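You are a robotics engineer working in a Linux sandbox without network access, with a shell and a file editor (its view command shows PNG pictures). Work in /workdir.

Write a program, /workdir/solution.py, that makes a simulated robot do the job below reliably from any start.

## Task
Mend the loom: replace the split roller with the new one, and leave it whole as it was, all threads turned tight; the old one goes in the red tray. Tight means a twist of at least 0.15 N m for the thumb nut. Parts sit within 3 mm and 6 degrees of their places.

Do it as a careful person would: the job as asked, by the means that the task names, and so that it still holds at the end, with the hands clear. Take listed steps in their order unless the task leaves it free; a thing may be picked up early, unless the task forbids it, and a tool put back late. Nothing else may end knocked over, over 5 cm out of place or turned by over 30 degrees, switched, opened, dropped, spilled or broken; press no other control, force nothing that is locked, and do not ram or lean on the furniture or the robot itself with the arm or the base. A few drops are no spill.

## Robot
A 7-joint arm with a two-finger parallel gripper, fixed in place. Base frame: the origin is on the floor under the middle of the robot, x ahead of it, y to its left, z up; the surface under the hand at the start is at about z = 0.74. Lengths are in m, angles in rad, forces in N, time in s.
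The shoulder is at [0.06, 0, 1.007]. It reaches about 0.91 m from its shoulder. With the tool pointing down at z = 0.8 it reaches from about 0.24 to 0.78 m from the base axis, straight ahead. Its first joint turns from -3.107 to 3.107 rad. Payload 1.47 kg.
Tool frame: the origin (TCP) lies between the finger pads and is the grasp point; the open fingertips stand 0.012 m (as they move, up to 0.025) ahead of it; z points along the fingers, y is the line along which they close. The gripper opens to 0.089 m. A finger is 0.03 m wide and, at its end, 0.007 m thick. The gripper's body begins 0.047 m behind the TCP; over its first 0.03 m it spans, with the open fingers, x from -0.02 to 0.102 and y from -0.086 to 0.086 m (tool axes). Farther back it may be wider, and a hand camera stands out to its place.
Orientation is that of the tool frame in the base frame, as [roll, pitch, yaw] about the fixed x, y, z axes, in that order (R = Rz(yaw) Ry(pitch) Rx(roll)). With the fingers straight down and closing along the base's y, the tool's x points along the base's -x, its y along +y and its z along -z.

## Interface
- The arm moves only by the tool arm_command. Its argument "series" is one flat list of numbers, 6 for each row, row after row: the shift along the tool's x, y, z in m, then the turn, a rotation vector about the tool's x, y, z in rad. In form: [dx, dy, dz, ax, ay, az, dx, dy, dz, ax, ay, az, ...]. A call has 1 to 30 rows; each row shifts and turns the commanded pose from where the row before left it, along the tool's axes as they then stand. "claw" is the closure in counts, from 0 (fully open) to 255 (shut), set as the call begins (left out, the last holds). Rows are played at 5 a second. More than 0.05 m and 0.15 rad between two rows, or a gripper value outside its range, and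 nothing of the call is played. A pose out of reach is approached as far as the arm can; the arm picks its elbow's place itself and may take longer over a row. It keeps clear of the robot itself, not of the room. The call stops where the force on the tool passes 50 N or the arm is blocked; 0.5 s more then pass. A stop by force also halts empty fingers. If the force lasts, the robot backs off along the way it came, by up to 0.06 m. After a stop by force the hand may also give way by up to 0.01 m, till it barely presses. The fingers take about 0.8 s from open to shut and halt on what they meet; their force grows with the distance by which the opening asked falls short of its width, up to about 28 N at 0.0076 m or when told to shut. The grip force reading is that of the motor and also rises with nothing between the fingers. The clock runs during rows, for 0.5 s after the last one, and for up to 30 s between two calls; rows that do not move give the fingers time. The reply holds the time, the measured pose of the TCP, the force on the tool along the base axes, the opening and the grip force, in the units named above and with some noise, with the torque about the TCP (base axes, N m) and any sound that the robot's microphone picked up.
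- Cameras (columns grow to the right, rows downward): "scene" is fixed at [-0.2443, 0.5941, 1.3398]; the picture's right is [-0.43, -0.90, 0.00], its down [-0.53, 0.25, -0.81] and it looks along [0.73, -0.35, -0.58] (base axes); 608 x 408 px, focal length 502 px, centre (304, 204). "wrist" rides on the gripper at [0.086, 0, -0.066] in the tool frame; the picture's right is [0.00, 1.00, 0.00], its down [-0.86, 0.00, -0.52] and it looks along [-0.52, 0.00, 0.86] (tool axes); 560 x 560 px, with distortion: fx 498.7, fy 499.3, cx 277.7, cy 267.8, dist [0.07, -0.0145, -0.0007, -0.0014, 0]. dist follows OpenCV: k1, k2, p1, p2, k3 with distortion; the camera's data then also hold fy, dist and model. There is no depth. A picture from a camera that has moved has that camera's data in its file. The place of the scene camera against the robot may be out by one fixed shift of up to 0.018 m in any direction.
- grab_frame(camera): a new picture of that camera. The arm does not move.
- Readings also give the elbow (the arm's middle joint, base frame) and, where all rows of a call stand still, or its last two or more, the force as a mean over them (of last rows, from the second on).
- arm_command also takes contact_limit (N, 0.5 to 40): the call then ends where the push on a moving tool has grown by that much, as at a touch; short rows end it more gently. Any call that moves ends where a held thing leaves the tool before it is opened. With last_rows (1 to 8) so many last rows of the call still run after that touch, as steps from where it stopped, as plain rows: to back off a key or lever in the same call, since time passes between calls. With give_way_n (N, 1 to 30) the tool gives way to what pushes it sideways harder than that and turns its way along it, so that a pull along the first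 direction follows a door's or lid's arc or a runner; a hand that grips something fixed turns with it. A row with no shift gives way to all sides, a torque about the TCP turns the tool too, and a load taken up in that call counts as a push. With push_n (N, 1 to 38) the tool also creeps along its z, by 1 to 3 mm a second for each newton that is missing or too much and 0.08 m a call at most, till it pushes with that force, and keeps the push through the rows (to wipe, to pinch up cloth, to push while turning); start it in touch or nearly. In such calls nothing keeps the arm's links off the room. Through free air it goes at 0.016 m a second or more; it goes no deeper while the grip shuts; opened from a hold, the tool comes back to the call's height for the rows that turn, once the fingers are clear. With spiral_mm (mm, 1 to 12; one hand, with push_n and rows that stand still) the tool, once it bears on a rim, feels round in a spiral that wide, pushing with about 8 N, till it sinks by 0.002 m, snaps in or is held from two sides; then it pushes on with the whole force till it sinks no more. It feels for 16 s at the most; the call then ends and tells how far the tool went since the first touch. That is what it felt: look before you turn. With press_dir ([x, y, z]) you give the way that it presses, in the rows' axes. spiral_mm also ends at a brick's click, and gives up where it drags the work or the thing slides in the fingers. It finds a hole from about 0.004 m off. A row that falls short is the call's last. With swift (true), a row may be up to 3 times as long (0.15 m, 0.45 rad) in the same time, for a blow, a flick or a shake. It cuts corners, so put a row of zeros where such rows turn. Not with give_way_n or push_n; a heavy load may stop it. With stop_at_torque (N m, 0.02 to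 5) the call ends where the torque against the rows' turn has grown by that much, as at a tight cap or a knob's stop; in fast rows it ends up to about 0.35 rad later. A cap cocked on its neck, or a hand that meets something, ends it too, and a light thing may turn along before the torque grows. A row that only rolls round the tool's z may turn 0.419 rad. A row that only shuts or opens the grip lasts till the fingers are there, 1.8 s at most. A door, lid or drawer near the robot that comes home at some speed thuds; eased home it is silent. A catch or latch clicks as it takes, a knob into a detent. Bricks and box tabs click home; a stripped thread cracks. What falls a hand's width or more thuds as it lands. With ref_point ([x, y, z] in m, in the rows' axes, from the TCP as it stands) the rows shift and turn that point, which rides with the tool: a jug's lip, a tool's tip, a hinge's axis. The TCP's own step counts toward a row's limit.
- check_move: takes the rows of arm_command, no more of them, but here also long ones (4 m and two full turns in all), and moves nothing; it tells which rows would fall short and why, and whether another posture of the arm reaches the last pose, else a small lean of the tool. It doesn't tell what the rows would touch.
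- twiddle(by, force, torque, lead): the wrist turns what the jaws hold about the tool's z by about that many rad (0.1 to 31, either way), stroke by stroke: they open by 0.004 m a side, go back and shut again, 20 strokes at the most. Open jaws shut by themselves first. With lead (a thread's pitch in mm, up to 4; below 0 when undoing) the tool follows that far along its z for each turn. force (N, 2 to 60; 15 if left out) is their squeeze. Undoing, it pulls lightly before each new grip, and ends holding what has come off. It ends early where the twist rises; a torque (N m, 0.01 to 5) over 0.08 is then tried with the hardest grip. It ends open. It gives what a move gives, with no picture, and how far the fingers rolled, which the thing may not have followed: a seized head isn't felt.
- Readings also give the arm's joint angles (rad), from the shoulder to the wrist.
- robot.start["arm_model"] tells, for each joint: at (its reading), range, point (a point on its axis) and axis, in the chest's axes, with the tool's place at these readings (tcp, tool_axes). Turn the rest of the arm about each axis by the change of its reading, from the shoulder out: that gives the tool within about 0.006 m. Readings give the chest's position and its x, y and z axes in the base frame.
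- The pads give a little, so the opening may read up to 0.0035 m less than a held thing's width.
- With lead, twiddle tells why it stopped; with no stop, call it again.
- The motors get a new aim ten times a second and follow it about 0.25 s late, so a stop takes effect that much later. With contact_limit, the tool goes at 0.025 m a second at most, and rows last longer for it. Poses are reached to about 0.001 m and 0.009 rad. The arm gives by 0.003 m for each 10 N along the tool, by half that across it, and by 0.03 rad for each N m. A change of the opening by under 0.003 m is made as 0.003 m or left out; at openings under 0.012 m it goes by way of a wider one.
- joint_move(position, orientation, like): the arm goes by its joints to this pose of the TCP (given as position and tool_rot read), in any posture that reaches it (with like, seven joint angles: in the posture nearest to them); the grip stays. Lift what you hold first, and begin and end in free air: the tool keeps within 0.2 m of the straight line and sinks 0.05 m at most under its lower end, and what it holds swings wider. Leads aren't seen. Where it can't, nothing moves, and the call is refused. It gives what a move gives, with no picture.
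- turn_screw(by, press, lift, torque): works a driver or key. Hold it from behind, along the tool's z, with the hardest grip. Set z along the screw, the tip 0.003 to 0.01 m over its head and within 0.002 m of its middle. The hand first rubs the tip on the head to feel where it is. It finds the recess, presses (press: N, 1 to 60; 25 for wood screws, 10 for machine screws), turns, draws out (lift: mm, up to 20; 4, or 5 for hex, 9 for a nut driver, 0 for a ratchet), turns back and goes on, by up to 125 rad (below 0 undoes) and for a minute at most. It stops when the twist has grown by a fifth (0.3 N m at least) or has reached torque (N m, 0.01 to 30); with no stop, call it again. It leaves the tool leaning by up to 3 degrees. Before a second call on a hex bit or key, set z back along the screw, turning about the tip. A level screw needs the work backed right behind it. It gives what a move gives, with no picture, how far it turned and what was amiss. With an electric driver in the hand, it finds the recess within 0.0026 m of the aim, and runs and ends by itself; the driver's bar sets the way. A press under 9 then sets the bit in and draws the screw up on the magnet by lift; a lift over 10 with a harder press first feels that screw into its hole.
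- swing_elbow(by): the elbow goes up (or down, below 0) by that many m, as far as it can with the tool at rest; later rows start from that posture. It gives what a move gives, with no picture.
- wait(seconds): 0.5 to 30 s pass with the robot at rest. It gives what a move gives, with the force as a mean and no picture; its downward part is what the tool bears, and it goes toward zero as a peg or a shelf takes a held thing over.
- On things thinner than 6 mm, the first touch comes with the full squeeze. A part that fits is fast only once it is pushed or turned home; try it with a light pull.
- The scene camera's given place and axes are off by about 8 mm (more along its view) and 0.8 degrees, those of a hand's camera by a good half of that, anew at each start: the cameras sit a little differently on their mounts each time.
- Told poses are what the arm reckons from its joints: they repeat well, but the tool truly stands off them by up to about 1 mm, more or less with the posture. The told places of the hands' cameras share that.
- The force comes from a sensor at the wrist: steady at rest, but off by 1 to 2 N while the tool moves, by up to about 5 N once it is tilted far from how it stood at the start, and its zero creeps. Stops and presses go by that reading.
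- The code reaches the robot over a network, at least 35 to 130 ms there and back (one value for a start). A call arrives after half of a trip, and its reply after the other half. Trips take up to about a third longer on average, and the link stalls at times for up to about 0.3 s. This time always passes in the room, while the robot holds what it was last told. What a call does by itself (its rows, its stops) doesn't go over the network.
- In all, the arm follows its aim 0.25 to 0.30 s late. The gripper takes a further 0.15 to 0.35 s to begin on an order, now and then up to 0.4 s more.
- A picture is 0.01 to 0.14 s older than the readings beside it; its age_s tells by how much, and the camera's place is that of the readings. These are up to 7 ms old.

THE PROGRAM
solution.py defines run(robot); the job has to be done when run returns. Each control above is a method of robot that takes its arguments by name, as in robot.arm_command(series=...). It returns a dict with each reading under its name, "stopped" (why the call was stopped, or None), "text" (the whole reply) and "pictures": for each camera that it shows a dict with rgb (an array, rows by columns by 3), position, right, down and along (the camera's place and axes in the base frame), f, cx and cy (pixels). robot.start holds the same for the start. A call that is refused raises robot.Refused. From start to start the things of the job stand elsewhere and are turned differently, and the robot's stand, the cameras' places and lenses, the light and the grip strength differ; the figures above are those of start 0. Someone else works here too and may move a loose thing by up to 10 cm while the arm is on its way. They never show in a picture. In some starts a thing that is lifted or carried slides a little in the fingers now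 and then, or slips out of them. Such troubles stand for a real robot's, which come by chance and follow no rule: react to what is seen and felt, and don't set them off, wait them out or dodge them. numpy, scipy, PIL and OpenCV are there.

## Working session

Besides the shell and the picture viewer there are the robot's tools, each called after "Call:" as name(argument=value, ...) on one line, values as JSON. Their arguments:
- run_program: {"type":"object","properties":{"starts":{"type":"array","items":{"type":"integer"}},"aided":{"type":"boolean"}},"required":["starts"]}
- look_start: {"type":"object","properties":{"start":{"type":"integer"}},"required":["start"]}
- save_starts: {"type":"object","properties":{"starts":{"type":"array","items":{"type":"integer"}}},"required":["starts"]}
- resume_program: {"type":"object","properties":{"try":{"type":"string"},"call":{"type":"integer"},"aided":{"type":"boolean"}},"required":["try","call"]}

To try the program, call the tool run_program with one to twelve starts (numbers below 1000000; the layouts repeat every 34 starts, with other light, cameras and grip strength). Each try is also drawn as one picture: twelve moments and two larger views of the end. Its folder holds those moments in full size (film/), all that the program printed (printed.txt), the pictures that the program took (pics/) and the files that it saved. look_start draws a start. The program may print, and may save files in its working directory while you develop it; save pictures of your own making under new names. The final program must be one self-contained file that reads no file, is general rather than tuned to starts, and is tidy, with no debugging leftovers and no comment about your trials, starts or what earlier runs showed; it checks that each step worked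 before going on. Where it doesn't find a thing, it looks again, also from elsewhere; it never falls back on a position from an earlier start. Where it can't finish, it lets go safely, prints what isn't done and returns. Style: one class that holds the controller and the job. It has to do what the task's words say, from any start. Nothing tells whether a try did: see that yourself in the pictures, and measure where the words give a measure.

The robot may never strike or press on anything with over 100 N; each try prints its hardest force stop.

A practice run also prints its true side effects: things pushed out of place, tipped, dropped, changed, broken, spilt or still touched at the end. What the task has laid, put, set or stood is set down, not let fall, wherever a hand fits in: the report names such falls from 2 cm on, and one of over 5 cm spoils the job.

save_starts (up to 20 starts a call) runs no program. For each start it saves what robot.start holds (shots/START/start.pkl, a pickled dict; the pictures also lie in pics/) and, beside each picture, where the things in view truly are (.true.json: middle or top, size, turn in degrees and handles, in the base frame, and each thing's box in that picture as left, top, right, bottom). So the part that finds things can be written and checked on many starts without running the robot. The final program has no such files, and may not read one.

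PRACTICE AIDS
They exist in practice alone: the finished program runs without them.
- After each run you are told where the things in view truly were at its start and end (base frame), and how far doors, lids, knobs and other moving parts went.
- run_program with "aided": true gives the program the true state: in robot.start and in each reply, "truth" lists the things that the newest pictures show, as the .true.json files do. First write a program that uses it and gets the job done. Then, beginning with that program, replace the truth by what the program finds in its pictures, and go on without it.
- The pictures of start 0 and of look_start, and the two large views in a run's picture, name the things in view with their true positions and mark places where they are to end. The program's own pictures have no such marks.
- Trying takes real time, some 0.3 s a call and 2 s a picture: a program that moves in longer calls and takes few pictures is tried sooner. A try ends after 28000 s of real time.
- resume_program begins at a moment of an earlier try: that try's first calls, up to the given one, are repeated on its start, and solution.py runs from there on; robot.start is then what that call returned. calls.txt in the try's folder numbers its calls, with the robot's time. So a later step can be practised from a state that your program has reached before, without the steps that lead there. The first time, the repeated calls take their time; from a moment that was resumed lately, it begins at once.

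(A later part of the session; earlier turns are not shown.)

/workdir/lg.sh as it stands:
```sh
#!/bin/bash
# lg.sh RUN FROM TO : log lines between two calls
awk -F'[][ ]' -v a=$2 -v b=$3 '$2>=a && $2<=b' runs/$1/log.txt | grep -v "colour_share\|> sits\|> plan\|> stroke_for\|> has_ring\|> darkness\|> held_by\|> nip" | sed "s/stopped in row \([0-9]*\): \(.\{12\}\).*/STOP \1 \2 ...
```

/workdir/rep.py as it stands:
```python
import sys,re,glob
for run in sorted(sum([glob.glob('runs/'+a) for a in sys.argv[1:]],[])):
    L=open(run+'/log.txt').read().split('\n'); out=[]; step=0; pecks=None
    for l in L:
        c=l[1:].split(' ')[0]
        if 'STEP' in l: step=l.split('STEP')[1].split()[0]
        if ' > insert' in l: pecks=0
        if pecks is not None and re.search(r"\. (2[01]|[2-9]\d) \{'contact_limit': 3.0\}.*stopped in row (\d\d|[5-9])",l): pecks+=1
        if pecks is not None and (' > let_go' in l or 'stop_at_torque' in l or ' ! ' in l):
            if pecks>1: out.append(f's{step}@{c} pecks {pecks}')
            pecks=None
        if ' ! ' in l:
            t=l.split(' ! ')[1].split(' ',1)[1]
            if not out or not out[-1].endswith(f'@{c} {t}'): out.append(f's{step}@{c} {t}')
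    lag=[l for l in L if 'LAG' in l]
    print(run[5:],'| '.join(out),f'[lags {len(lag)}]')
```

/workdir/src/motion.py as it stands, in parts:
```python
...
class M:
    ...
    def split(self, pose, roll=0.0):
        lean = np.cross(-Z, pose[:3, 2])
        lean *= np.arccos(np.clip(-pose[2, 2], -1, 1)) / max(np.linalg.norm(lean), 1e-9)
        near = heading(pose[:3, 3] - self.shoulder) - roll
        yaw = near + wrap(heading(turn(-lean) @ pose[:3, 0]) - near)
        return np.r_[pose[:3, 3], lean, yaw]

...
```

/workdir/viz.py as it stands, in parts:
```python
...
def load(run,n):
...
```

Call:
run_program(starts=[137,138,139,140,141,142,143,144,145,146,147,148], aided=true)

```text
start 137: the program ran to its end; ended at 914 s after 494 calls; force stops 0; side effects: none; picture: runs/040_start137/film.png
truly, at the start (base frame, m): roller middle [0.399, 0.499, 0.793], turned 45.0 degrees; spring bar middle [0.418, 0.48, 0.823], turned -45.0 degrees; roller middle [0.25, 0.523, 0.766], turned 86.0 degrees; spring bar middle [0.551, 0.347, 0.823], turned -45.0 degrees; thumb nut middle [0.379, 0.441, 0.834], turned -45.0 degrees; thumb nut middle [0.457, 0.519, 0.834], turned -45.0 degrees; thumb nut middle [0.512, 0.308, 0.834], turned -45.0 degrees; thumb nut middle [0.59, 0.386, 0.834], turned -45.0 degrees; split roller middle [0.569, 0.329, 0.793], turned 45.0 degrees; scrap tray top [0.679, 0.212, 0.756], turned -45.0 degrees; loom frame middle [0.484, 0.414, 0.793], turned -45.0 degrees; green project board middle [0.474, 0.375, 0.748], turned -45.0 degrees; red tray middle [0.679, 0.212, 0.763], turned -45.0 degrees
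truly, at the end (base frame, m): roller middle [0.401, 0.499, 0.793], turned 46.0 degrees; spring bar middle [0.42, 0.481, 0.823], turned -44.0 degrees; roller middle [0.574, 0.333, 0.793], turned 46.0 degrees; spring bar middle [0.554, 0.351, 0.823], turned -44.0 degrees; thumb nut middle [0.381, 0.442, 0.834], turned -67.0 degrees; thumb nut middle [0.458, 0.521, 0.834], turned -70.0 degrees; thumb nut middle [0.516, 0.311, 0.834], turned -39.0 degrees; thumb nut middle [0.593, 0.389, 0.834], turned 154.0 degrees; split roller middle [0.679, 0.214, 0.77], turned 45.0 degrees; scrap tray top [0.679, 0.212, 0.756], turned -45.0 degrees; loom frame middle [0.487, 0.416, 0.793], turned -44.0 degrees; green project board middle [0.474, 0.375, 0.748], turned -45.0 degrees; red tray middle [0.679, 0.212, 0.763], turned -45.0 degrees; leaflet middle [0.688, 0.619, 0.873], turned -58.0 degrees
Trying again: the thumb nut slipped out of the fingers.
Trying again: the spring bar slipped out of the fingers.
Trying again: the thumb nut has slid in the fingers.
Trying again: the thumb nut slipped out of the fingers.
The loom is mended.

start 138: the program ran to its end; ended at 709 s after 405 calls; force stops 0; side effects: none; picture: runs/040_start138/film.png
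truly, at the start (base frame, m): roller middle [0.4, 0.569, 0.793], turned 45.0 degrees; spring bar middle [0.418, 0.551, 0.823], turned -45.0 degrees; roller middle [0.284, 0.597, 0.766], turned 4.0 degrees; spring bar middle [0.551, 0.418, 0.823], turned -45.0 degrees; thumb nut middle [0.379, 0.512, 0.834], turned -45.0 degrees; thumb nut middle [0.457, 0.59, 0.834], turned -45.0 degrees; thumb nut middle [0.512, 0.379, 0.834], turned -45.0 degrees; thumb nut middle [0.59, 0.457, 0.834], turned -45.0 degrees; split roller middle [0.569, 0.4, 0.793], turned 45.0 degrees; scrap tray top [0.679, 0.283, 0.756], turned -45.0 degrees; green project board middle [0.474, 0.445, 0.748], turned -45.0 degrees; loom frame middle [0.484, 0.484, 0.793], turned -45.0 degrees
truly, at the end (base frame, m): roller middle [0.401, 0.569, 0.793], turned 45.0 degrees; spring bar middle [0.42, 0.55, 0.823], turned -45.0 degrees; roller middle [0.573, 0.4, 0.793], turned -135.0 degrees; spring bar middle [0.553, 0.418, 0.823], turned -45.0 degrees; thumb nut middle [0.381, 0.511, 0.834], turned -67.0 degrees; thumb nut middle [0.459, 0.589, 0.834], turned -65.0 degrees; thumb nut middle [0.514, 0.379, 0.834], turned -64.0 degrees; thumb nut middle [0.592, 0.457, 0.834], turned -62.0 degrees; split roller middle [0.679, 0.283, 0.77], turned 45.0 degrees; loom frame middle [0.486, 0.484, 0.793], turned -45.0 degrees; green project board middle [0.474, 0.446, 0.748], turned -45.0 degrees; red tray middle [0.679, 0.283, 0.763], turned -45.0 degrees; leaflet middle [0.738, 0.65, 0.873], turned -54.0 degrees
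The loom is mended.

start 139: the program ran to its end; ended at 812 s after 440 calls; force stops 0; side effects: none; picture: runs/040_start139/film.png
truly, at the start (base frame, m): roller middle [0.399, 0.428, 0.793], turned 45.0 degrees; spring bar middle [0.418, 0.409, 0.823], turned -45.0 degrees; roller middle [0.258, 0.411, 0.766], turned 155.0 degrees; spring bar middle [0.551, 0.276, 0.823], turned -45.0 degrees; thumb nut middle [0.379, 0.371, 0.834], turned -45.0 degrees; thumb nut middle [0.457, 0.448, 0.834], turned -45.0 degrees; thumb nut middle [0.512, 0.238, 0.834], turned -45.0 degrees; thumb nut middle [0.59, 0.315, 0.834], turned -45.0 degrees; split roller middle [0.569, 0.258, 0.793], turned 45.0 degrees; scrap tray top [0.679, 0.141, 0.756], turned -45.0 degrees
truly, at the end (base frame, m): roller middle [0.397, 0.428, 0.793], turned 44.0 degrees; spring bar middle [0.415, 0.409, 0.823], turned -46.0 degrees; roller middle [0.562, 0.254, 0.793], turned 43.0 degrees; spring bar middle [0.544, 0.273, 0.823], turned -46.0 degrees; thumb nut middle [0.375, 0.371, 0.834], turned -69.0 degrees; thumb nut middle [0.455, 0.447, 0.834], turned -68.0 degrees; thumb nut middle [0.505, 0.235, 0.834], turned 11.0 degrees; thumb nut middle [0.584, 0.311, 0.834], turned -60.0 degrees; split roller middle [0.678, 0.141, 0.77], turned 45.0 degrees; scrap tray top [0.679, 0.142, 0.756], turned -45.0 degrees; loom frame middle [0.48, 0.341, 0.793], turned -46.0 degrees; green project board middle [0.474, 0.304, 0.748], turned -45.0 degrees; red tray middle [0.679, 0.142, 0.763], turned -45.0 degrees; leaflet middle [0.708, 0.51, 0.873], turned -39.0 degrees
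Trying again: the fingers met something on their way to the thumb nut.
Trying again: the fingers met something on their way to the thumb nut.
The loom is mended.

start 140: the program ran to its end; ended at 727 s after 418 calls; force stops 0; side effects: none; picture: runs/040_start140/film.png
truly, at the start (base frame, m): roller middle [0.435, 0.463, 0.793], turned 45.0 degrees; spring bar middle [0.453, 0.445, 0.823], turned -45.0 degrees; roller middle [0.386, 0.552, 0.766], turned 92.0 degrees; spring bar middle [0.586, 0.312, 0.823], turned -45.0 degrees; thumb nut middle [0.414, 0.406, 0.834], turned -45.0 degrees; thumb nut middle [0.492, 0.484, 0.834], turned -45.0 degrees; thumb nut middle [0.547, 0.273, 0.834], turned -45.0 degrees; thumb nut middle [0.625, 0.351, 0.834], turned -45.0 degrees; split roller middle [0.605, 0.293, 0.793], turned 45.0 degrees; scrap tray top [0.714, 0.177, 0.756], turned -45.0 degrees; loom frame middle [0.52, 0.378, 0.793], turned -45.0 degrees; green project board middle [0.509, 0.339, 0.748], turned -45.0 degrees
truly, at the end (base frame, m): roller middle [0.436, 0.461, 0.793], turned 44.0 degrees; spring bar middle [0.455, 0.442, 0.823], turned -46.0 degrees; roller middle [0.605, 0.289, 0.793], turned 44.0 degrees; spring bar middle [0.587, 0.307, 0.823], turned -46.0 degrees; thumb nut middle [0.415, 0.404, 0.834], turned -68.0 degrees; thumb nut middle [0.494, 0.481, 0.834], turned -68.0 degrees; thumb nut middle [0.547, 0.269, 0.834], turned 161.0 degrees; thumb nut middle [0.626, 0.346, 0.834], turned 141.0 degrees; split roller middle [0.715, 0.175, 0.77], turned 45.0 degrees; scrap tray top [0.714, 0.177, 0.756], turned -45.0 degrees; loom frame middle [0.52, 0.375, 0.793], turned -46.0 degrees; green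 project board middle [0.509, 0.339, 0.748], turned -45.0 degrees; red tray middle [0.714, 0.177, 0.763], turned -45.0 degrees; leaflet middle [0.836, 0.514, 0.873], turned -30.0 degrees
The loom is mended.

start 141: the program ran to its end; ended at 773 s after 426 calls; force stops 0; side effects: none; picture: runs/040_start141/film.png
truly, at the start (base frame, m): roller middle [0.364, 0.463, 0.793], turned 45.0 degrees; spring bar middle [0.383, 0.445, 0.823], turned -45.0 degrees; roller middle [0.304, 0.602, 0.766], turned -1.0 degrees; spring bar middle [0.515, 0.312, 0.823], turned -45.0 degrees; thumb nut middle [0.344, 0.406, 0.834], turned -45.0 degrees; thumb nut middle [0.421, 0.484, 0.834], turned -45.0 degrees; thumb nut middle [0.477, 0.273, 0.834], turned -45.0 degrees; thumb nut middle [0.554, 0.351, 0.834], turned -45.0 degrees; split roller middle [0.534, 0.294, 0.793], turned 45.0 degrees; scrap tray top [0.643, 0.177, 0.756], turned -45.0 degrees; loom frame middle [0.449, 0.378, 0.793], turned -45.0 degrees; green project board middle [0.438, 0.339, 0.748], turned -45.0 degrees
truly, at the end (base frame, m): roller middle [0.362, 0.466, 0.793], turned 45.0 degrees; spring bar middle [0.38, 0.447, 0.823], turned -45.0 degrees; roller middle [0.53, 0.294, 0.793], turned 45.0 degrees; spring bar middle [0.511, 0.313, 0.823], turned -45.0 degrees; thumb nut middle [0.341, 0.408, 0.834], turned -68.0 degrees; thumb nut middle [0.42, 0.485, 0.834], turned -65.0 degrees; thumb nut middle [0.473, 0.274, 0.834], turned 165.0 degrees; thumb nut middle [0.551, 0.352, 0.834], turned 169.0 degrees; split roller middle [0.642, 0.178, 0.77], turned 45.0 degrees; loom frame middle [0.446, 0.38, 0.793], turned -45.0 degrees; green project board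 middle [0.438, 0.34, 0.748], turned -45.0 degrees; red tray middle [0.643, 0.177, 0.763], turned -45.0 degrees; leaflet middle [0.672, 0.566, 0.873], turned -49.0 degrees
The loom is mended.

start 142: the program ran to its end; ended at 125 s after 92 calls; force stops 0; side effects: none; picture: runs/040_start142/film.png
truly, at the start (base frame, m): roller middle [0.435, 0.534, 0.793], turned 45.0 degrees; spring bar middle [0.453, 0.515, 0.823], turned -45.0 degrees; roller middle [0.284, 0.622, 0.766], turned 23.0 degrees; spring bar middle [0.586, 0.383, 0.823], turned -45.0 degrees; thumb nut middle [0.414, 0.477, 0.834], turned -45.0 degrees; thumb nut middle [0.492, 0.554, 0.834], turned -45.0 degrees; thumb nut middle [0.547, 0.344, 0.834], turned -45.0 degrees; thumb nut middle [0.625, 0.421, 0.834], turned -45.0 degrees; split roller middle [0.605, 0.364, 0.793], turned 45.0 degrees; scrap tray top [0.714, 0.247, 0.756], turned -45.0 degrees; red tray middle [0.714, 0.247, 0.763], turned -45.0 degrees
truly, at the end (base frame, m): roller middle [0.435, 0.534, 0.793], turned 45.0 degrees; spring bar middle [0.453, 0.515, 0.823], turned -45.0 degrees; roller middle [0.284, 0.622, 0.766], turned 23.0 degrees; spring bar middle [0.586, 0.383, 0.823], turned -45.0 degrees; thumb nut middle [0.414, 0.477, 0.834], turned -45.0 degrees; thumb nut middle [0.492, 0.554, 0.834], turned -45.0 degrees; thumb nut middle [0.547, 0.344, 0.834], turned -45.0 degrees; thumb nut middle [0.625, 0.421, 0.834], turned -45.0 degrees; split roller middle [0.605, 0.364, 0.793], turned 45.0 degrees; scrap tray top [0.714, 0.247, 0.756], turned -45.0 degrees; loom frame middle [0.52, 0.449, 0.793], turned -45.0 degrees; green project board middle [0.509, 0.41, 0.748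], turned -45.0 degrees
Trying again: the arm did not arrive: out of reach.
Trying again: the arm did not arrive: out of reach.
Trying again: the arm did not arrive: out of reach.
Trying again: the arm did not arrive: out of reach.
Trying again: the arm did not arrive: out of reach.
Trying again: the arm did not arrive: out of reach.
Trying again: the arm did not arrive: out of reach.
Trying again: the arm did not arrive: out of reach.
Trying again: the arm did not arrive: out of reach.
Trying again: the arm did not arrive: out of reach.
Stopped: the arm did not arrive: out of reach. Not done: find the loom and its parts; mend the loom.

start 143: the program ran to its end; ended at 888 s after 476 calls; force stops 0; side effects: none; picture: runs/040_start143/film.png
truly, at the start (base frame, m): roller middle [0.364, 0.605, 0.793], turned 45.0 degrees; spring bar middle [0.383, 0.586, 0.823], turned -45.0 degrees; roller middle [0.307, 0.711, 0.766], turned 116.0 degrees; spring bar middle [0.515, 0.453, 0.823], turned -45.0 degrees; thumb nut middle [0.344, 0.547, 0.834], turned -45.0 degrees; thumb nut middle [0.421, 0.625, 0.834], turned -45.0 degrees; thumb nut middle [0.477, 0.414, 0.834], turned -45.0 degrees; thumb nut middle [0.554, 0.492, 0.834], turned -45.0 degrees; split roller middle [0.534, 0.435, 0.793], turned 45.0 degrees; scrap tray top [0.643, 0.318, 0.756], turned -45.0 degrees; green project board middle [0.438, 0.481, 0.748], turned -45.0 degrees; loom frame middle [0.449, 0.52, 0.793], turned -45.0 degrees
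truly, at the end (base frame, m): roller middle [0.368, 0.602, 0.793], turned 45.0 degrees; spring bar middle [0.385, 0.584, 0.823], turned -45.0 degrees; roller middle [0.537, 0.432, 0.793], turned 45.0 degrees; spring bar middle [0.519, 0.451, 0.823], turned -45.0 degrees; thumb nut middle [0.346, 0.545, 0.834], turned -66.0 degrees; thumb nut middle [0.424, 0.623, 0.834], turned -70.0 degrees; thumb nut middle [0.479, 0.412, 0.834], turned -75.0 degrees; thumb nut middle [0.557, 0.489, 0.834], turned 162.0 degrees; split roller middle [0.645, 0.317, 0.77], turned 45.0 degrees; scrap tray top [0.644, 0.318, 0.756], turned -45.0 degrees; loom frame middle [0.452, 0.517, 0.793], turned -45.0 degrees; green project board middle [0.439, 0.481, 0.748], turned -45.0 degrees; red tray middle [0.644, 0.318, 0.763], turned -45.0 degrees; leaflet middle [0.654, 0.706, 0.873], turned -31.0 degrees
Trying again: the thumb nut slipped out of the fingers.
Trying again: the split roller slipped out of the fingers.
Trying again: the new roller is not where it was.
The loom is mended.

start 144: the program ran to its end; ended at 757 s after 431 calls; force stops 0; side effects: none; picture: runs/040_start144/film.png
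truly, at the start (base frame, m): roller middle [0.435, 0.463, 0.793], turned 45.0 degrees; spring bar middle [0.453, 0.445, 0.823], turned -45.0 degrees; roller middle [0.295, 0.626, 0.763], turned 132.0 degrees; spring bar middle [0.586, 0.312, 0.823], turned -45.0 degrees; thumb nut middle [0.414, 0.406, 0.834], turned -45.0 degrees; thumb nut middle [0.492, 0.484, 0.834], turned -45.0 degrees; thumb nut middle [0.547, 0.273, 0.834], turned -45.0 degrees; thumb nut middle [0.625, 0.351, 0.834], turned -45.0 degrees; split roller middle [0.604, 0.294, 0.793], turned 45.0 degrees; scrap tray top [0.714, 0.177, 0.756], turned -45.0 degrees; red tray middle [0.714, 0.177, 0.763], turned -45.0 degrees
truly, at the end (base frame, m): roller middle [0.437, 0.461, 0.793], turned 45.0 degrees; spring bar middle [0.456, 0.442, 0.823], turned -45.0 degrees; roller middle [0.607, 0.29, 0.793], turned 45.0 degrees; spring bar middle [0.589, 0.309, 0.823], turned -45.0 degrees; thumb nut middle [0.416, 0.404, 0.834], turned -69.0 degrees; thumb nut middle [0.495, 0.481, 0.834], turned -67.0 degrees; thumb nut middle [0.549, 0.27, 0.834], turned -68.0 degrees; thumb nut middle [0.627, 0.347, 0.834], turned 167.0 degrees; split roller middle [0.716, 0.176, 0.77], turned 45.0 degrees; scrap tray top [0.714, 0.177, 0.756], turned -45.0 degrees; loom frame middle [0.522, 0.376, 0.793], turned -45.0 degrees; green project board middle [0.509, 0.339, 0.748], turned -45.0 degrees; red tray middle [0.714, 0.177, 0.763], turned -45.0 degrees; leaflet middle [0.839, 0.505, 0.873], turned -36.0 degrees
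The loom is mended.

start 145: the program ran to its end; ended at 752 s after 443 calls; force stops 0; side effects: none; picture: runs/040_start145/film.png
truly, at the start (base frame, m): roller middle [0.328, 0.499, 0.793], turned 45.0 degrees; spring bar middle [0.347, 0.48, 0.823], turned -45.0 degrees; roller middle [0.208, 0.634, 0.766], turned -114.0 degrees; spring bar middle [0.48, 0.347, 0.823], turned -45.0 degrees; thumb nut middle [0.308, 0.441, 0.834], turned -45.0 degrees; thumb nut middle [0.386, 0.519, 0.834], turned -45.0 degrees; thumb nut middle [0.441, 0.308, 0.834], turned -45.0 degrees; thumb nut middle [0.519, 0.386, 0.834], turned -45.0 degrees; split roller middle [0.498, 0.329, 0.793], turned 45.0 degrees; scrap tray top [0.608, 0.212, 0.756], turned -45.0 degrees
truly, at the end (base frame, m): roller middle [0.333, 0.495, 0.793], turned 45.0 degrees; spring bar middle [0.351, 0.477, 0.823], turned -45.0 degrees; roller middle [0.504, 0.327, 0.793], turned -135.0 degrees; spring bar middle [0.485, 0.344, 0.823], turned -45.0 degrees; thumb nut middle [0.313, 0.438, 0.834], turned -64.0 degrees; thumb nut middle [0.39, 0.516, 0.834], turned -65.0 degrees; thumb nut middle [0.446, 0.305, 0.834], turned -68.0 degrees; thumb nut middle [0.523, 0.383, 0.834], turned 159.0 degrees; split roller middle [0.61, 0.211, 0.77], turned 45.0 degrees; scrap tray top [0.608, 0.212, 0.756], turned -45.0 degrees; loom frame middle [0.418, 0.41, 0.793], turned -45.0 degrees; green project board middle [0.403, 0.375, 0.748], turned -45.0 degrees; red tray middle [0.608, 0.212, 0.763], turned -45.0 degrees; leaflet middle [0.694, 0.535, 0.873], turned -61.0 degrees
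The loom is mended.

start 146: the program ran to its end; ended at 750 s after 418 calls; force stops 0; side effects: none; picture: runs/040_start146/film.png
truly, at the start (base frame, m): roller middle [0.328, 0.499, 0.793], turned 45.0 degrees; spring bar middle [0.347, 0.48, 0.823], turned -45.0 degrees; roller middle [0.299, 0.614, 0.766], turned 23.0 degrees; spring bar middle [0.48, 0.347, 0.823], turned -45.0 degrees; thumb nut middle [0.308, 0.441, 0.834], turned -45.0 degrees; thumb nut middle [0.386, 0.519, 0.834], turned -45.0 degrees; thumb nut middle [0.441, 0.308, 0.834], turned -45.0 degrees; thumb nut middle [0.519, 0.386, 0.834], turned -45.0 degrees; split roller middle [0.498, 0.329, 0.793], turned 45.0 degrees; scrap tray top [0.608, 0.212, 0.756], turned -45.0 degrees
truly, at the end (base frame, m): spring bar middle [0.349, 0.477, 0.823], turned -45.0 degrees; roller middle [0.499, 0.325, 0.793], turned -135.0 degrees; spring bar middle [0.482, 0.344, 0.823], turned -45.0 degrees; thumb nut middle [0.443, 0.305, 0.834], turned -65.0 degrees; thumb nut middle [0.521, 0.382, 0.834], turned 142.0 degrees; split roller middle [0.608, 0.211, 0.77], turned 45.0 degrees; scrap tray top [0.608, 0.212, 0.756], turned -45.0 degrees; loom frame middle [0.415, 0.41, 0.793], turned -45.0 degrees; green project board middle [0.403, 0.375, 0.748], turned -45.0 degrees; red tray middle [0.608, 0.212, 0.763], turned -45.0 degrees; leaflet middle [0.662, 0.557, 0.873], turned -44.0 degrees
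The loom is mended.

start 147: the program ran to its end; ended at 730 s after 425 calls; force stops 0; side effects: none; picture: runs/040_start147/film.png
truly, at the start (base frame, m): roller middle [0.4, 0.569, 0.793], turned 45.0 degrees; spring bar middle [0.418, 0.551, 0.823], turned -45.0 degrees; roller middle [0.325, 0.619, 0.766], turned -134.0 degrees; spring bar middle [0.551, 0.418, 0.823], turned -45.0 degrees; thumb nut middle [0.379, 0.512, 0.834], turned -45.0 degrees; thumb nut middle [0.457, 0.59, 0.834], turned -45.0 degrees; thumb nut middle [0.512, 0.379, 0.834], turned -45.0 degrees; thumb nut middle [0.59, 0.457, 0.834], turned -45.0 degrees; split roller middle [0.569, 0.4, 0.793], turned 45.0 degrees; scrap tray top [0.679, 0.283, 0.756], turned -45.0 degrees; loom frame middle [0.484, 0.484, 0.793], turned -45.0 degrees; green project board middle [0.474, 0.445, 0.748], turned -45.0 degrees; red tray middle [0.679, 0.283, 0.763], turned -45.0 degrees
truly, at the end (base frame, m): roller middle [0.401, 0.566, 0.793], turned 44.0 degrees; spring bar middle [0.419, 0.547, 0.823], turned -45.0 degrees; roller middle [0.569, 0.395, 0.793], turned -135.0 degrees; spring bar middle [0.551, 0.414, 0.823], turned -46.0 degrees; thumb nut middle [0.38, 0.509, 0.834], turned -68.0 degrees; thumb nut middle [0.458, 0.586, 0.834], turned -67.0 degrees; thumb nut middle [0.512, 0.375, 0.834], turned 158.0 degrees; thumb nut middle [0.59, 0.452, 0.834], turned 160.0 degrees; split roller middle [0.679, 0.281, 0.77], turned 45.0 degrees; scrap tray top [0.679, 0.283, 0.756], turned -45.0 degrees; loom frame middle [0.485, 0.48, 0.793], turned -45.0 degrees; green project board middle [0.474, 0.446, 0.748], turned -45.0 degrees; leaflet middle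 [0.666, 0.637, 0.873], turned -44.0 degrees; red tray middle [0.679, 0.283, 0.763], turned -45.0 degrees
The loom is mended.

start 148: the program ran to its end; ended at 768 s after 444 calls; force stops 0; side effects: none; picture: runs/040_start148/film.png
truly, at the start (base frame, m): roller middle [0.4, 0.569, 0.793], turned 45.0 degrees; spring bar middle [0.418, 0.551, 0.823], turned -45.0 degrees; roller middle [0.33, 0.583, 0.766], turned -135.0 degrees; spring bar middle [0.551, 0.418, 0.823], turned -45.0 degrees; thumb nut middle [0.379, 0.512, 0.834], turned -45.0 degrees; thumb nut middle [0.457, 0.59, 0.834], turned -45.0 degrees; thumb nut middle [0.512, 0.379, 0.834], turned -45.0 degrees; thumb nut middle [0.59, 0.457, 0.834], turned -45.0 degrees; split roller middle [0.569, 0.4, 0.793], turned 45.0 degrees; scrap tray top [0.679, 0.283, 0.756], turned -45.0 degrees
truly, at the end (base frame, m): roller middle [0.401, 0.568, 0.793], turned 45.0 degrees; spring bar middle [0.419, 0.549, 0.823], turned -45.0 degrees; roller middle [0.571, 0.397, 0.793], turned -135.0 degrees; spring bar middle [0.553, 0.416, 0.823], turned -45.0 degrees; thumb nut middle [0.38, 0.51, 0.834], turned -68.0 degrees; thumb nut middle [0.458, 0.588, 0.834], turned -67.0 degrees; thumb nut middle [0.513, 0.377, 0.834], turned -68.0 degrees; thumb nut middle [0.591, 0.455, 0.834], turned 145.0 degrees; split roller middle [0.679, 0.282, 0.77], turned 45.0 degrees; scrap tray top [0.679, 0.283, 0.756], turned -45.0 degrees; loom frame middle [0.486, 0.482, 0.793], turned -45.0 degrees; green project board middle [0.474, 0.445, 0.748], turned -45.0 degrees; red tray middle [0.679, 0.283, 0.763], turned -45.0 degrees; leaflet middle [0.726, 0.656, 0.873], turned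 -28.0 degrees
Trying again: the split roller slipped out of the fingers.
The loom is mended.
```

```bash
cd /workdir && ./lg.sh 040_start142 0 30 200 | head -50; python rep.py '040_*'
```

```text
[0 0s] STEP 1 survey
[0 0s] > survey
[1 1s] . 1 [ 464.6 47.9 1052.7] F [-0.2, 0.2, -0.3] T 0.0 w 0.0888 q7 -2.519 Q[ 1.5 -0.7 -1. 2. -0.6 1.5 -2.5] 
[2 6s] . 23 {'claw': 0} [ 677.4 253.2 1071.3] F [0.26, 0.47, 0.22] T -0.04 w 0.0888 q7 -0.288 Q[ 2.7 -0.4 -2.2 1.6 -0.2 0.8 -0.3] 
[3 6s] snap 1
[4 9s] . 10 {'claw': 0} [ 522.9 410.8 1071.4] F [-0.24, 0.45, 0.11] T 0.0 w 0.0888 q7 0.138 Q[ 2.8 -0.2 -2. 1.8 -0.3 0.7 0.1] 
[5 9s] snap 2
[6 11s] . 10 {'claw': 0} [ 395.3 542.3 1073. ] F [0.0, 0.1, 0.4] T -0.02 w 0.0888 q7 0.901 Q[ 3.1 -0.7 -1.6 1.7 -1.2 1.1 0.9] ['out of reach, approached as far as the arm can: row 7 (row 7']
[6 11s] ! survey the arm did not arrive: out of reach
[6 11s] > stand_clear
[7 11s] swing_elbow None [ 395.1 542. 1072.5] Q[ 3.1 -0.7 -1.6 1.7 -1.1 1.1 0.9] 0.9000000000000004 time_s: 11.8 | position: [0.3951, 0.542, 1.0725] | tool_rot: [-3.138, -0.552, 0.77] | wrist_force: [
[8 13s] . 1 [ 395.1 542. 1072.5] F [-0.12, 0.22, 0.03] T -0.01 w 0.0888 q7 0.888 Q[ 3.1 -0.7 -1.6 1.7 -1.1 1.1 0.9] 
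[9 13s] swing_elbow None [ 395.1 542. 1072.5] Q[ 3.1 -0.7 -1.6 1.7 -1.1 1.1 0.9] 1.0 time_s: 13.6 | position: [0.3951, 0.542, 1.0725] | tool_rot: [-3.138, -0.552, 0.77] | wrist_force: [-0.1, 0.0, 0.2]
[9 13s] > survey
[10 14s] . 1 [ 395.1 542. 1072.5] F [-0.09, 0.21, 0.07] T -0.02 w 0.0888 q7 0.888 Q[ 3.1 -0.7 -1.6 1.7 -1.1 1.1 0.9] 
[11 18s] . 16 {'claw': 0} [ 676.7 253.6 1070.5] F [0.15, -0.04, -0.11] T -0.02 w 0.0888 q7 0.126 Q[ 2.5 -1. -1.5 1.5 -1. 1.1 0.1] 
[12 18s] snap 3
[13 21s] . 10 {'claw': 0} [ 522.9 410.8 1070.2] F [-0.15, 0.44, -0.04] T -0.02 w 0.0888 q7 0.578 Q[ 2.6 -0.8 -1.5 1.8 -1.1 1. 0.6] 
[14 21s] snap 4
[15 23s] . 10 {'claw': 0} [ 394.5 541.9 1071.8] F [-0.3, 0.4, 0.0] T -0.03 w 0.0888 q7 0.866 Q[ 3.1 -0.7 -1.6 1.7 -1.1 1.1 0.9] ['out of reach, approached as far as the arm can: row 7 (row 7']
[15 23s] ! survey the arm did not arrive: out of reach
[15 23s] > stand_clear
[16 23s] swing_elbow None [ 394.3 542.3 1071.4] Q[ 3.1 -0.7 -1.6 1.7 -1.1 1.1 0.9] 0.8999999999999986 time_s: 23.9 | position: [0.3943, 0.5423, 1.0714] | tool_rot: [-3.14, -0.541, 0.777] | wrist_force
[17 25s] . 1 [ 394.3 542.3 1071.4] F [-0.03, 0.29, -0.01] T -0.01 w 0.0888 q7 0.867 Q[ 3.1 -0.7 -1.6 1.7 -1.1 1.1 0.9] 
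[18 25s] swing_elbow None [ 394.3 542.3 1071.4] Q[ 3.1 -0.7 -1.6 1.7 -1.1 1.1 0.9] 0.9000000000000021 time_s: 25.6 | position: [0.3943, 0.5423, 1.0714] | tool_rot: [-3.14, -0.541, 0.777] | wrist_force
[18 25s] > survey
[19 26s] . 1 [ 394.3 542.3 1071.4] F [-0.05, 0.25, 0.06] T 0.0 w 0.0888 q7 0.867 Q[ 3.1 -0.7 -1.6 1.7 -1.1 1.1 0.9] 
[20 30s] . 16 {'claw': 0} [ 675.5 252.4 1070.1] F [-0.03, 0.08, 0.22] T -0.03 w 0.0888 q7 0.131 Q[ 2.5 -1. -1.5 1.5 -1. 1.1 0.1] 
[21 31s] . 1 [ 675.7 252.2 1070.1] F [-0.15, 0.24, 0.3] T -0.02 w 0.0888 q7 0.131 Q[ 2.5 -1. -1.5 1.5 -1. 1.1 0.1] 
[21 31s] LAG [-1.6 -0.1 -0.1 -4. 4.2 1.7]
[22 31s] snap 5
[23 34s] . 10 {'claw': 0} [ 522.5 410.3 1070.5] F [-0.35, 0.51, 0.12] T -0.03 w 0.0888 q7 0.581 Q[ 2.6 -0.8 -1.5 1.8 -1.1 1. 0.6] 
[24 34s] snap 6
[25 36s] . 10 {'claw': 0} [ 393.8 542.9 1071.9] F [-0.3, 0.2, 0.5] T -0.04 w 0.0888 q7 0.885 Q[ 3.1 -0.7 -1.6 1.7 -1.1 1.1 0.9] ['out of reach, approached as far as the arm can: row 7 (row 7']
[25 36s] ! survey the arm did not arrive: out of reach
[25 36s] > stand_clear
[26 36s] swing_elbow None [ 393.8 542.7 1071.7] Q[ 3.1 -0.7 -1.6 1.7 -1.1 1.1 0.9] 1.0 time_s: 37.0 | position: [0.3938, 0.5427, 1.0717] | tool_rot: [-3.141, -0.548, 0.773] | wrist_force: [-0.2, 0.0, 
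[27 38s] . 1 [ 393.8 542.7 1071.8] F [-0.08, 0.25, 0.18] T -0.02 w 0.0888 q7 0.885 Q[ 3.1 -0.7 -1.6 1.7 -1.1 1.1 0.9] 
[28 38s] swing_elbow None [ 393.8 542.7 1071.8] Q[ 3.1 -0.7 -1.6 1.7 -1.1 1.1 0.9] 0.9000000000000057 time_s: 38.7 | position: [0.3938, 0.5427, 1.0718] | tool_rot: [-3.141, -0.548, 0.771] | wrist_forc
[28 38s] > survey
[29 40s] . 1 [ 393.8 542.7 1071.8] F [-0.12, 0.21, 0.16] T -0.04 w 0.0888 q7 0.885 Q[ 3.1 -0.7 -1.6 1.7 -1.1 1.1 0.9] 
[30 43s] . 16 {'claw': 0} [ 677.1 253.1 1069.6] F [0.15, -0.22, 0.01] T 0.0 w 0.0888 q7 0.127 Q[ 2.5 -1. -1.5 1.5 -1.1 1.1 0.1] 
040_start137 s3@161 the thumb nut slipped out of the fingers| s4@189 the spring bar slipped out of the fingers| s7@253 pecks 3| s8@273 pecks 2| s9@349 the thumb nut has slid in the fingers| s9@369 the thumb nut slipped out of the fingers [lags 1]
040_start138  [lags 0]
040_start139 s9@298 the fingers met something on their way to the thumb nut| s9@316 the fingers met something on their way to the thumb nut [lags 1]
040_start140  [lags 0]
040_start141  [lags 0]
040_start142 s1@6 the arm did not arrive: out of reach| s1@15 the arm did not arrive: out of reach| s1@25 the arm did not arrive: out of reach| s1@34 the arm did not arrive: out of reach| s1@43 the arm did not arrive: out of reach| s1@52 the arm did not arrive: out of reach| s1@61 the arm did not arrive: out of reach| s1@72 the arm did not arrive: out of reach| s1@81 the arm did not arrive: out of reach| s1@90 the arm did not arrive: out of reach [lags 1]
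040_start143 s2@86 the thumb nut slipped out of the fingers| s5@194 the split roller slipped out of the fingers| s6@220 the new roller is not where it was| s7@262 pecks 2 [lags 1]
040_start144 s9@310 joint_move None [lags 0]
040_start145 s4@163 joint_move None| s6@212 pecks 2| s7@243 pecks 5 [lags 4]
040_start146  [lags 0]
040_start147  [lags 1]
040_start148 s5@184 the split roller slipped out of the fingers| s8@259 pecks 2 [lags 0]
```

```bash
cd /workdir && ls shots | wc -l; python - <<'E'
import pickle,glob,numpy as np
np.set_printoptions(suppress=True,precision=2,linewidth=200)
for f in sorted(glob.glob('shots/*/start.pkl'),key=lambda s:int(s.split('/')[1])):
    s=pickle.load(open(f,'rb')); q=np.array(s['joint angles'])
    if max(abs(q[2]),abs(q[4]))>0.25 or f.split('/')[1] in('0','6'): print(f.split('/')[1],np.array(s['position']),np.array(s['tool_rot']),q,np.array(s['chest position']))
s=pickle.load(open('shots/0/start.pkl','rb')); print(s['arm_model']['range'])
E
for r in runs/0[2-4]*_*; do [ -f $r/log.txt ] && grep -m1 "^\[1 " $r/log.txt | grep " Q" | sed "s|^|$r |" | cut -c1-200; done
```

```text
34
0 [0.42 0.33 1.07] [3.14 0.   3.14] [ 0.71  0.03  0.03  1.72 -0.    1.38 -2.4 ] [-0.   -0.    1.01]
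1 [ 0.43 -0.04  1.05] [3.14 0.   3.14] [ 1.28 -0.86 -0.94  2.11 -0.66  1.62 -2.62] [0.   0.   1.01]
6 [0.11 0.43 1.08] [-3.14 -0.    3.14] [ 1.43 -0.15  0.02  1.89  0.    1.4  -1.7 ] [ 0.   -0.    1.01]
7 [0.45 0.1  1.03] [-3.14  0.   -3.14] [ 0.98 -0.32 -0.64  2.13 -0.2   1.28 -2.72] [ 0.   -0.    1.01]
9 [0.43 0.18 1.05] [ 3.14  0.   -3.14] [ 1.33 -0.35 -0.75  2.06 -0.24  1.35 -2.48] [-0.    0.    1.01]
11 [0.38 0.11 1.08] [-3.14  0.   -3.14] [ 1.06 -0.58 -0.52  2.15 -0.28  1.51 -2.51] [0.   0.   1.01]
23 [0.43 0.16 1.06] [ 3.14  0.   -3.14] [ 1.45 -0.43 -0.84  2.03 -0.33  1.42 -2.43] [ 0.   -0.    1.01]
25 [ 0.43 -0.01  1.08] [-3.14 -0.    3.14] [ 1.34 -0.79 -0.9   2.04 -0.59  1.65 -2.58] [0.   0.   1.01]
26 [0.41 0.17 1.01] [-3.14  0.    3.14] [ 1.28 -0.41 -0.73  2.22 -0.28  1.24 -2.45] [-0.   -0.    1.01]
33 [ 0.4  -0.01  1.08] [-3.14  0.   -3.14] [ 1.33 -0.9  -0.84  2.1  -0.63  1.71 -2.51] [-0.    0.    1.01]
[[-3.05433, 3.05433], [-2.02458, 2.05949], [-3.05433, 3.05433], [-0.05236, 3.15905], [-3.05433, 3.05433], [-1.65806, 3.10669], [-3.05433, 3.05433]]
runs/040_start142 [1 1s]       . 1  [ 464.6   47.9 1052.7] F [-0.2, 0.2, -0.3] T 0.0 w 0.0888 q7 -2.519 Q[ 1.5 -0.7 -1.   2.  -0.6  1.5 -2.5] 
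runs/040_start144 [1 1s]       . 2  [ 485.   -59.1 1051.8] F [-0.1, -0.4, -0.1] T -0.01 w 0.0888 q7 -2.698 Q[ 1.5 -0.8 -1.1  1.9 -0.7  1.6 -2.7] 
```

```bash
cd /workdir && ./lg.sh 040_start139 288 322 170 | grep -v "snap\|examine" | head -60
```

```text
[288 523s] . 1 [586.1 313.5 859. ] F [0.5, 0.1, -0.1] T 0.16 w 0.0256 q7 -1.653 
[289 524s] . 1 [586.1 313.5 859. ] F [0.3, -0.2, -0.2] T 0.26 w 0.0256 q7 -1.609 
[290 525s] . 1 [586. 313.6 859. ] F [-0.1, -0.3, 0.1] T 0.31 w 0.0256 q7 -1.566 
[290 525s] = nip True
[290 525s] > let_go
[291 526s] . 1 {'claw': 149} [586.1 313.6 859. ] F [0.01, 0.05, 0.01] T 0.0 w 0.0368 q7 -1.557 
[292 528s] . 6 [586.3 313. 919. ] F [-0.12, 0.11, 0.03] T 0.0 w 0.0368 q7 -1.576 
[293 528s] fit [60] frame 8 0.54 moved [0.3 1.1 0. 0. 0. 4.3] err [-0.3 0. -0.3]
[293 528s] fit [60] nut 1 0.76 moved [ 0.3 -0.1 -0.4 1.4 -0. 0. ] err [-0.2 0.6 -1.2]
[293 528s] = sits True
[293 528s] STEP 9 fasten thumb nut
[293 528s] = stroke_for (0, 4.1887902047863905)
[293 528s] > lay_aside thumb nut
[293 528s] > pick thumb nut
[293 528s] plan 0.5 [ 0. 0. 28.3 0. 0. 0. ] 0.037000000000000005 spin 0.0 cpu 0.1
[293 528s] > take thumb nut
[294 534s] . 27 {'claw': 149} [459.4 174.4 839.2] F [0.43, 0.51, -0.23] T 0.0 w 0.0368 q7 1.196 
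[294 534s] LAG [ 1.1 0.7 0.3 1.3 -1.7 -5.1]
[295 534s] fit [61] nut 1 0.67 moved [-0. 0.1 -0. 0. 0. 0. ] err [ 0.2 -1.1 -0.8]
[296 535s] . 2 [460.1 174.9 804.1] F [0.0, 0.1, -0.5] T 0.01 w 0.0368 q7 1.201 
[297 538s] . 9 {'cl': 3.0} [460.3 175.5 783.5] F [-0.1, 0.1, -0.5] T 0.0 w 0.0368 q7 1.204 ['STOP 9 the force on
[298 539s] . 2 {'cl': 3.0} [460.3 175.5 783.6] F [-0.2, -0.2, 0.3] T 0.0 w 0.0368 q7 1.204 ['STOP 2 the force on
[298 539s] ! take the fingers met something on their way to the thumb nut
[298 539s] ! pick the fingers met something on their way to the thumb nut
[298 539s] > stand_clear
[298 539s] > let_go
[299 540s] . 1 {'claw': 149} [460.3 175.5 783.6] F [-0.38, -0.27, 0.54] T 0.0 w 0.0368 q7 1.206 
[300 541s] . 6 [459.6 175.3 843.3] F [-0.12, 0.13, -0.08] T 0.0 w 0.0368 q7 1.196 
[301 542s] . 2 [459.8 175.2 880.9] F [0.2, 0.0, -0.5] T 0.0 w 0.0368 q7 1.19 
[301 542s] > relocate thumb nut
[302 546s] . 13 {'claw': 0} [508.7 237.2 956.2] F [-0.02, 0.57, -0.2] T -0.01 w 0.0883 q7 0.007 
[303 546s] fit [62] frame 8 0.55 moved [ 0.6 -0.3 0. 0. 0. -5.4] err [-1.1 -0.6 -0.2]
[303 546s] fit [62] nut 1 0.15 moved [ 0.9 -0.6 0.1 2.4 0. 0. ] err [47.5 57.4 79.3]
[303 546s] = sits False
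[303 546s] > find thumb nut
[304 548s] . 7 {'claw': 0} [ 421.5 160. 1009.8] F [-0.31, 0.47, -0.63] T -0.05 w 0.0883 q7 -0.024 
[305 548s] recognise [63] thumb nut ('at', array([458.9, 176.9, 751.3]), 'tilt', 0.0, 'err', array([-0.1, -0.1, -0.7])) cpu 3.4
[306 556s] . 18 {'claw': 0} [480. 128.7 927.1] F [0.19, 0.33, -0.27] T 0.01 w 0.0883 q7 1.443 
[308 561s] . 25 {'claw': 0} [437.5 225.6 927.4] F [0.13, 0.16, -0.2] T 0.0 w 0.0883 q7 -1.461 
[310 565s] . 17 {'claw': 0} [427.5 162.8 932.9] F [-0.13, 0.83, -0.78] T -0.06 w 0.0883 q7 -0.281 
[311 565s] recognise [64, 65, 66] thumb nut ('at', array([459.2, 176.4, 751.2]), 'tilt', 0.0, 'err', array([ 0.2, -0.6, -0.8])) cpu 18.3
[311 565s] = stroke_for (0, 4.1887902047863905)
[311 565s] > lay_aside thumb nut
[311 565s] > pick thumb nut
[311 565s] plan 0.5 [ 0. 0. 28.3 0. 0. 0. ] 0.037000000000000005 spin 0.0 cpu 0.1
[311 565s] > take thumb nut
[312 589s] . 23 {'claw': 149} [459.1 176.4 839.4] F [0.5, 0.61, -0.37] T 0.0 w 0.0368 q7 -1.883 
[313 589s] fit [67] nut 1 0.69 moved [ 0.4 0.4 -0. 0. 0. 0. ] err [-0.4 -0.5 -0.8]
[314 590s] . 2 [458.4 176.5 804.9] F [0.4, 0.5, -0.3] T 0.01 w 0.0368 q7 -1.866 
[315 592s] . 9 {'cl': 3.0} [459.1 176.5 783.8] F [0.6, 0.7, -0.1] T 0.01 w 0.0368 q7 -1.854 ['STOP 9 the force on
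[316 594s] . 2 {'cl': 3.0} [459.1 176.5 783.7] F [-0.3, -0.2, 0.4] T 0.03 w 0.0368 q7 -1.854 ['STOP 2 the force on
[316 594s] ! take the fingers met something on their way to the thumb nut
[316 594s] ! pick the fingers met something on their way to the thumb nut
[316 594s] > stand_clear
[316 594s] > let_go
[317 594s] . 1 {'claw': 149} [459.2 176.5 783.7] F [-0.5, -0.3, 0.51] T 0.03 w 0.0368 q7 -1.854 
[318 596s] . 6 [458.4 176.8 843.8] F [0.11, 0.44, -0.05] T 0.0 w 0.0368 q7 -1.883 
[319 597s] . 2 [458.9 176.7 881. ] F [0.2, 0.4, -0.2] T 0.0 w 0.0368 q7 -1.897 
[319 597s] > relocate thumb nut
[320 601s] . 17 {'claw': 0} [508.9 236.1 956.8] F [0.03, 0.51, -0.31] T -0.01 w 0.0888 q7 0.002 
```

```bash
cd /workdir && ./lg.sh 040_start145 160 245 200 | grep "LAG\| Q\|STEP\|in hand\|fit.*frame\|STOP" | cut -c1-175 | head -70
```

```text
[160 299s] STEP 4 take_off spring bar
[161 299s] swing_elbow None [431.7 203.6 839.1] Q[-0.5 0.1 1. 2.4 -0.1 0.7 0.3] 1.099999999999966 time_s: 300.4 | position: [0.4317, 0.2036, 0.8391] | tool_rot: [3.141, -0.004
[164 311s] LAG [ 0.4 0.9 -0.9 -4.6 3.4 1. ]
[165 311s] fit [34] frame 7 0.52 moved [-0.2 0.3 0. 0. 0. -0.8] err [ 1.1 -0.3 -0.2]
[166 312s] LAG [ 0.7 1. -0.7 -4.6 3.3 0.3]
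[170 320s] LAG [ 0.6 1. -0.9 -1.3 0.8 2.8]
[171 320s] in hand vs aim [-0.5 -0.5 0.1 0.8 0. 0.8] bar err [ 1.6 -0.7 -0.7]
[173 326s] . 16 {'cl': 3.0} [418.7 412.5 797. ] F [-0.3, 0.1, 0.3] T -0.02 w 0.016 q7 -0.288 ['STOP 9 the force on
[174 327s] . 11 {'cl': 3.0} [418.2 412.3 796.8] F [-0.7, -0.2, 0.6] T 0.0 w 0.016 q7 -0.288 ['STOP 3 the force on
[177 330s] STEP 5 scrap split roller
[178 330s] swing_elbow None [418.6 412.1 856.7] Q[ 1.1 0.4 -0.2 1.9 0.1 0.9 0. ] 1.5 time_s: 331.8 | position: [0.4186, 0.4121, 0.8567] | tool_rot: [3.14, 0.002, 0.782] | wris
[182 340s] fit [38] frame 6 0.48 moved [ 0.4 -0. 0. 0. 0. 0.8] err [ 1.4 -0.7 -0.2]
[188 352s] in hand vs aim [-0.4 -0.7 0.3 16.1 0. 0.5] roller err [ 1.3 -0.4 -0.2]
[190 357s] . 16 {'cl': 3.0} [611. 211.4 785.3] F [-0.3, 0.0, -0.2] T -0.01 w 0.0276 q7 -0.564 ['STOP 6 the force on
[191 359s] . 11 {'cl': 3.0} [610.9 211.4 785. ] F [-0.2, -0.1, 0.4] T -0.02 w 0.0276 q7 -0.565 ['STOP 4 the force on
[197 365s] STEP 6 put_in new roller
[198 365s] swing_elbow None [572.9 196.9 941.8] Q[ 0.8 0. -0.4 2.3 0. 0.2 -0. ] 3.3000000000000114 time_s: 368.1 | position: [0.5729, 0.1969, 0.9418] | tool_rot: [-3.141, -0.5
[199 374s] LAG [ 0.7 0.7 1.1 -1.4 -0.4 4.3]
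[206 385s] in hand vs aim [-0.4 -1. -0.8 2. 0. 1. ] roller err [ 1.1 -0.3 -0.1]
[206 385s] fit [44] frame 5 0.45 moved [ 0.7 0.1 -0. 0. 0. 0.9] err [ 1. -1.1 -0.2]
[208 392s] . 30 {'cl': 3.0} [503.2 328.4 828. ] F [-1.2, 2.2, 0.3] T 0.02 w 0.0276 q7 -0.19 ['STOP 18 the force on
[209 394s] . 20 {'cl': 3.0} [502.5 327.9 820.3] F [-1.3, 2.3, -0.8] T -0.02 w 0.0276 q7 -0.188 ['STOP 8 the force on
[210 396s] . 14 {'cl': 3.0} [502.9 328.2 816.7] F [-2.7, 0.9, 0.0] T -0.03 w 0.0276 q7 -0.19 ['STOP 6 the force on
[211 397s] . 12 {'cl': 3.0} [502.6 328.1 815. ] F [-2.8, 0.9, 0.0] T -0.01 w 0.0276 q7 -0.19 ['STOP 5 the force on
[212 399s] . 10 {'cl': 3.0} [503.2 328.3 812.6] F [-1.7, 2.1, -1.1] T -0.04 w 0.0276 q7 -0.19 ['STOP 4 the force on
[215 402s] fit [45] frame 5 0.48 moved [ 0.2 -0.3 0. 0. 0. -1.1] err [ 0.9 -1.4 -0.2]
[215 402s] STEP 7 put_in spring bar
[216 402s] swing_elbow None [503.8 327.2 873.1] Q[ 0.7 0.4 -0.1 1.8 0. 0.9 -0.2] 1.2000000000000455 time_s: 403.1 | position: [0.5038, 0.3272, 0.8731] | tool_rot: [3.138, 0.00
[224 415s] in hand vs aim [-0.4 -0.9 0. -1.6 0. 2.1] bar err [ 1. -0.3 -0.4]
[224 415s] fit [47] frame 6 0.59 moved [-0.2 0.4 0. 0. 0. 1.1] err [ 1. -1. -0.2]
[226 419s] . 25 {'cl': 3.0} [486. 346.3 861.9] F [-0.1, -0.3, 0.3] T -0.01 w 0.016 q7 -0.126 ['STOP 7 the force on
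[227 420s] . 21 {'cl': 3.0} [486. 346.3 861.9] F [0.0, -0.3, 0.3] T 0.0 w 0.016 q7 -0.126 ['STOP 3 the force on
[230 424s] . 25 {'cl': 3.0} [486.4 346.9 862. ] F [-0.1, -0.2, 0.3] T 0.0 w 0.016 q7 -0.124 ['STOP 7 the force on
[231 425s] . 21 {'cl': 3.0} [486.4 346.9 862. ] F [-0.1, -0.1, 0.2] T -0.01 w 0.016 q7 -0.124 ['STOP 3 the force on
[234 428s] . 25 {'cl': 3.0} [484.9 345. 861.9] F [-0.4, -0.1, 0.3] T -0.01 w 0.016 q7 -0.124 ['STOP 6 the force on
[235 430s] . 21 {'cl': 3.0} [485.2 345.5 861.9] F [-0.1, 0.0, 0.0] T 0.0 w 0.016 q7 -0.124 ['STOP 4 the force on
[238 433s] . 25 {'cl': 3.0} [486.4 345.3 862. ] F [-0.4, -0.2, 0.5] T 0.01 w 0.016 q7 -0.124 ['STOP 7 the force on
[239 434s] . 21 {'cl': 3.0} [486.4 345.3 862. ] F [-0.4, -0.2, 0.4] T 0.0 w 0.016 q7 -0.124 ['STOP 3 the force on
[242 441s] . 25 {'cl': 3.0} [484.3 346.6 841.5] F [-0.5, -0.4, 0.8] T -0.01 w 0.016 q7 -0.136 ['STOP 23 the force on
[243 442s] . 5 {'cl': 3.0} [484.2 346.6 841.4] F [-0.3, -0.2, 0.5] T -0.01 w 0.016 q7 -0.136 ['STOP 3 the force on
```

```bash
cd /workdir && python viz.py 040_start139 61 63 66 && ./lg.sh 040_start139 329 340 170 | grep -v "snap\|examine" | head; ./lg.sh 040_start139 84 96 170 | grep -v "snap\|examine" | head -20
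```

```text
[329 621s] recognise [70, 71, 72] thumb nut ('at', array([459.2, 176.3, 751.2]), 'tilt', 0.0, 'err', array([ 0.2, -0.7, -0.8])) cpu 19.6
[329 621s] = stroke_for (0, 4.1887902047863905)
[329 621s] > lay_aside thumb nut
[329 621s] > pick thumb nut
[329 621s] plan 0.5 [ 0. 0. 28.3 0. 0. 0. ] 0.037000000000000005 spin 0.0 cpu 0.1
[329 621s] > take thumb nut
[330 646s] . 26 {'claw': 149} [459. 176.4 839.8] F [0.55, 0.49, -0.76] T 0.01 w 0.0371 q7 2.515 Q[-0.7 0.2 1.1 2.3 -0.3 0.7 2.5] 
[331 646s] fit [73] nut 1 0.58 moved [ 0.6 0.3 -0. 0. 0. 0. ] err [-0.4 -0.4 -0.8]
[332 647s] . 2 [458. 176.7 804. ] F [0.4, 0.3, -0.2] T 0.01 w 0.0371 q7 2.644 Q[-0.6 0.3 1. 2.3 -0.4 0.7 2.6] 
[333 650s] . 9 {'cl': 3.0} [458.5 176.9 779.9] F [-0.1, 0.5, -0.2] T 0.01 w 0.0371 q7 2.702 Q[-0.5 0.4 0.9 2.4 -0.5 0.6 2.7] 
[84 174s] . 1 {'claw': 149} [459.6 176.7 779.8] F [0.13, 0.12, -0.22] T 0.0 w 0.0365 q7 1.382 
[85 176s] . 6 [458.9 176.5 840. ] F [0.1, 0.13, -0.15] T -0.02 w 0.0365 q7 1.264 
[86 176s] fit [21] nut 1 0.67 moved [ 0.8 0.8 -0. 0. 0. 0. ] err [-0.9 -1.1 -0.8]
[86 176s] > lay_aside thumb nut
[86 176s] STEP 3 take_off thumb nut
[87 176s] swing_elbow None [458.9 176.6 839.9] Q[-0.2 0.1 0.6 2.3 -0.1 0.7 1.3] 1.0 time_s: 177.3 | position: [0.4589, 0.1766, 0.8399] | tool_rot: [-3.142, 0.001, -0.787]
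[87 176s] > unscrew thumb nut
[87 176s] = stroke_for (0, 4.1887902047863905)
[88 181s] . 14 {'claw': 149} [588. 314.5 918.4] F [0.48, -0.03, -0.06] T -0.02 w 0.0365 q7 2.241 
[89 181s] fit [22] frame 8 0.61 moved [0.2 0.1 0. 0. 0. 0.1] err [-0.8 -0.7 -0.2]
[90 182s] . 2 [588.7 314.9 884. ] F [0.2, -0.1, 0.2] T -0.02 w 0.0365 q7 2.258 
[91 184s] . 9 {'cl': 3.0} [588.5 314.4 858.6] F [0.4, 0.2, -0.4] T -0.02 w 0.0365 q7 2.279 
[92 186s] . 1 {'claw': 255} [588.9 314.3 858.7] F [1.0, 0.2, -0.39] T -0.02 w 0.0259 q7 2.281 
[93 189s] . 11 [587.7 314.2 859.2] F [-3.8, -1.0, -0.1] T -0.04 w 0.0259 q7 -1.623 Q[-0.2 1. 1.1 1.5 -0.9 1.3 -1.6] 
[94 190s] . 1 {'claw': 149} [587.9 314.2 859.3] F [0.18, 0.24, -0.45] T -0.01 w 0.0368 q7 -1.627 Q[-0.2 1. 1.1 1.5 -0.9 1.3 -1.6] 
[95 194s] . 13 [588.6 314.6 871.3] F [0.4, -0.2, -0.3] T -0.02 w 0.0368 q7 2.281 
[96 194s] fit [23] frame 8 0.62 moved [ 0. -1.6 -0.1 0. 0. -3.3] err [-1. -0.8 -0.3]
```

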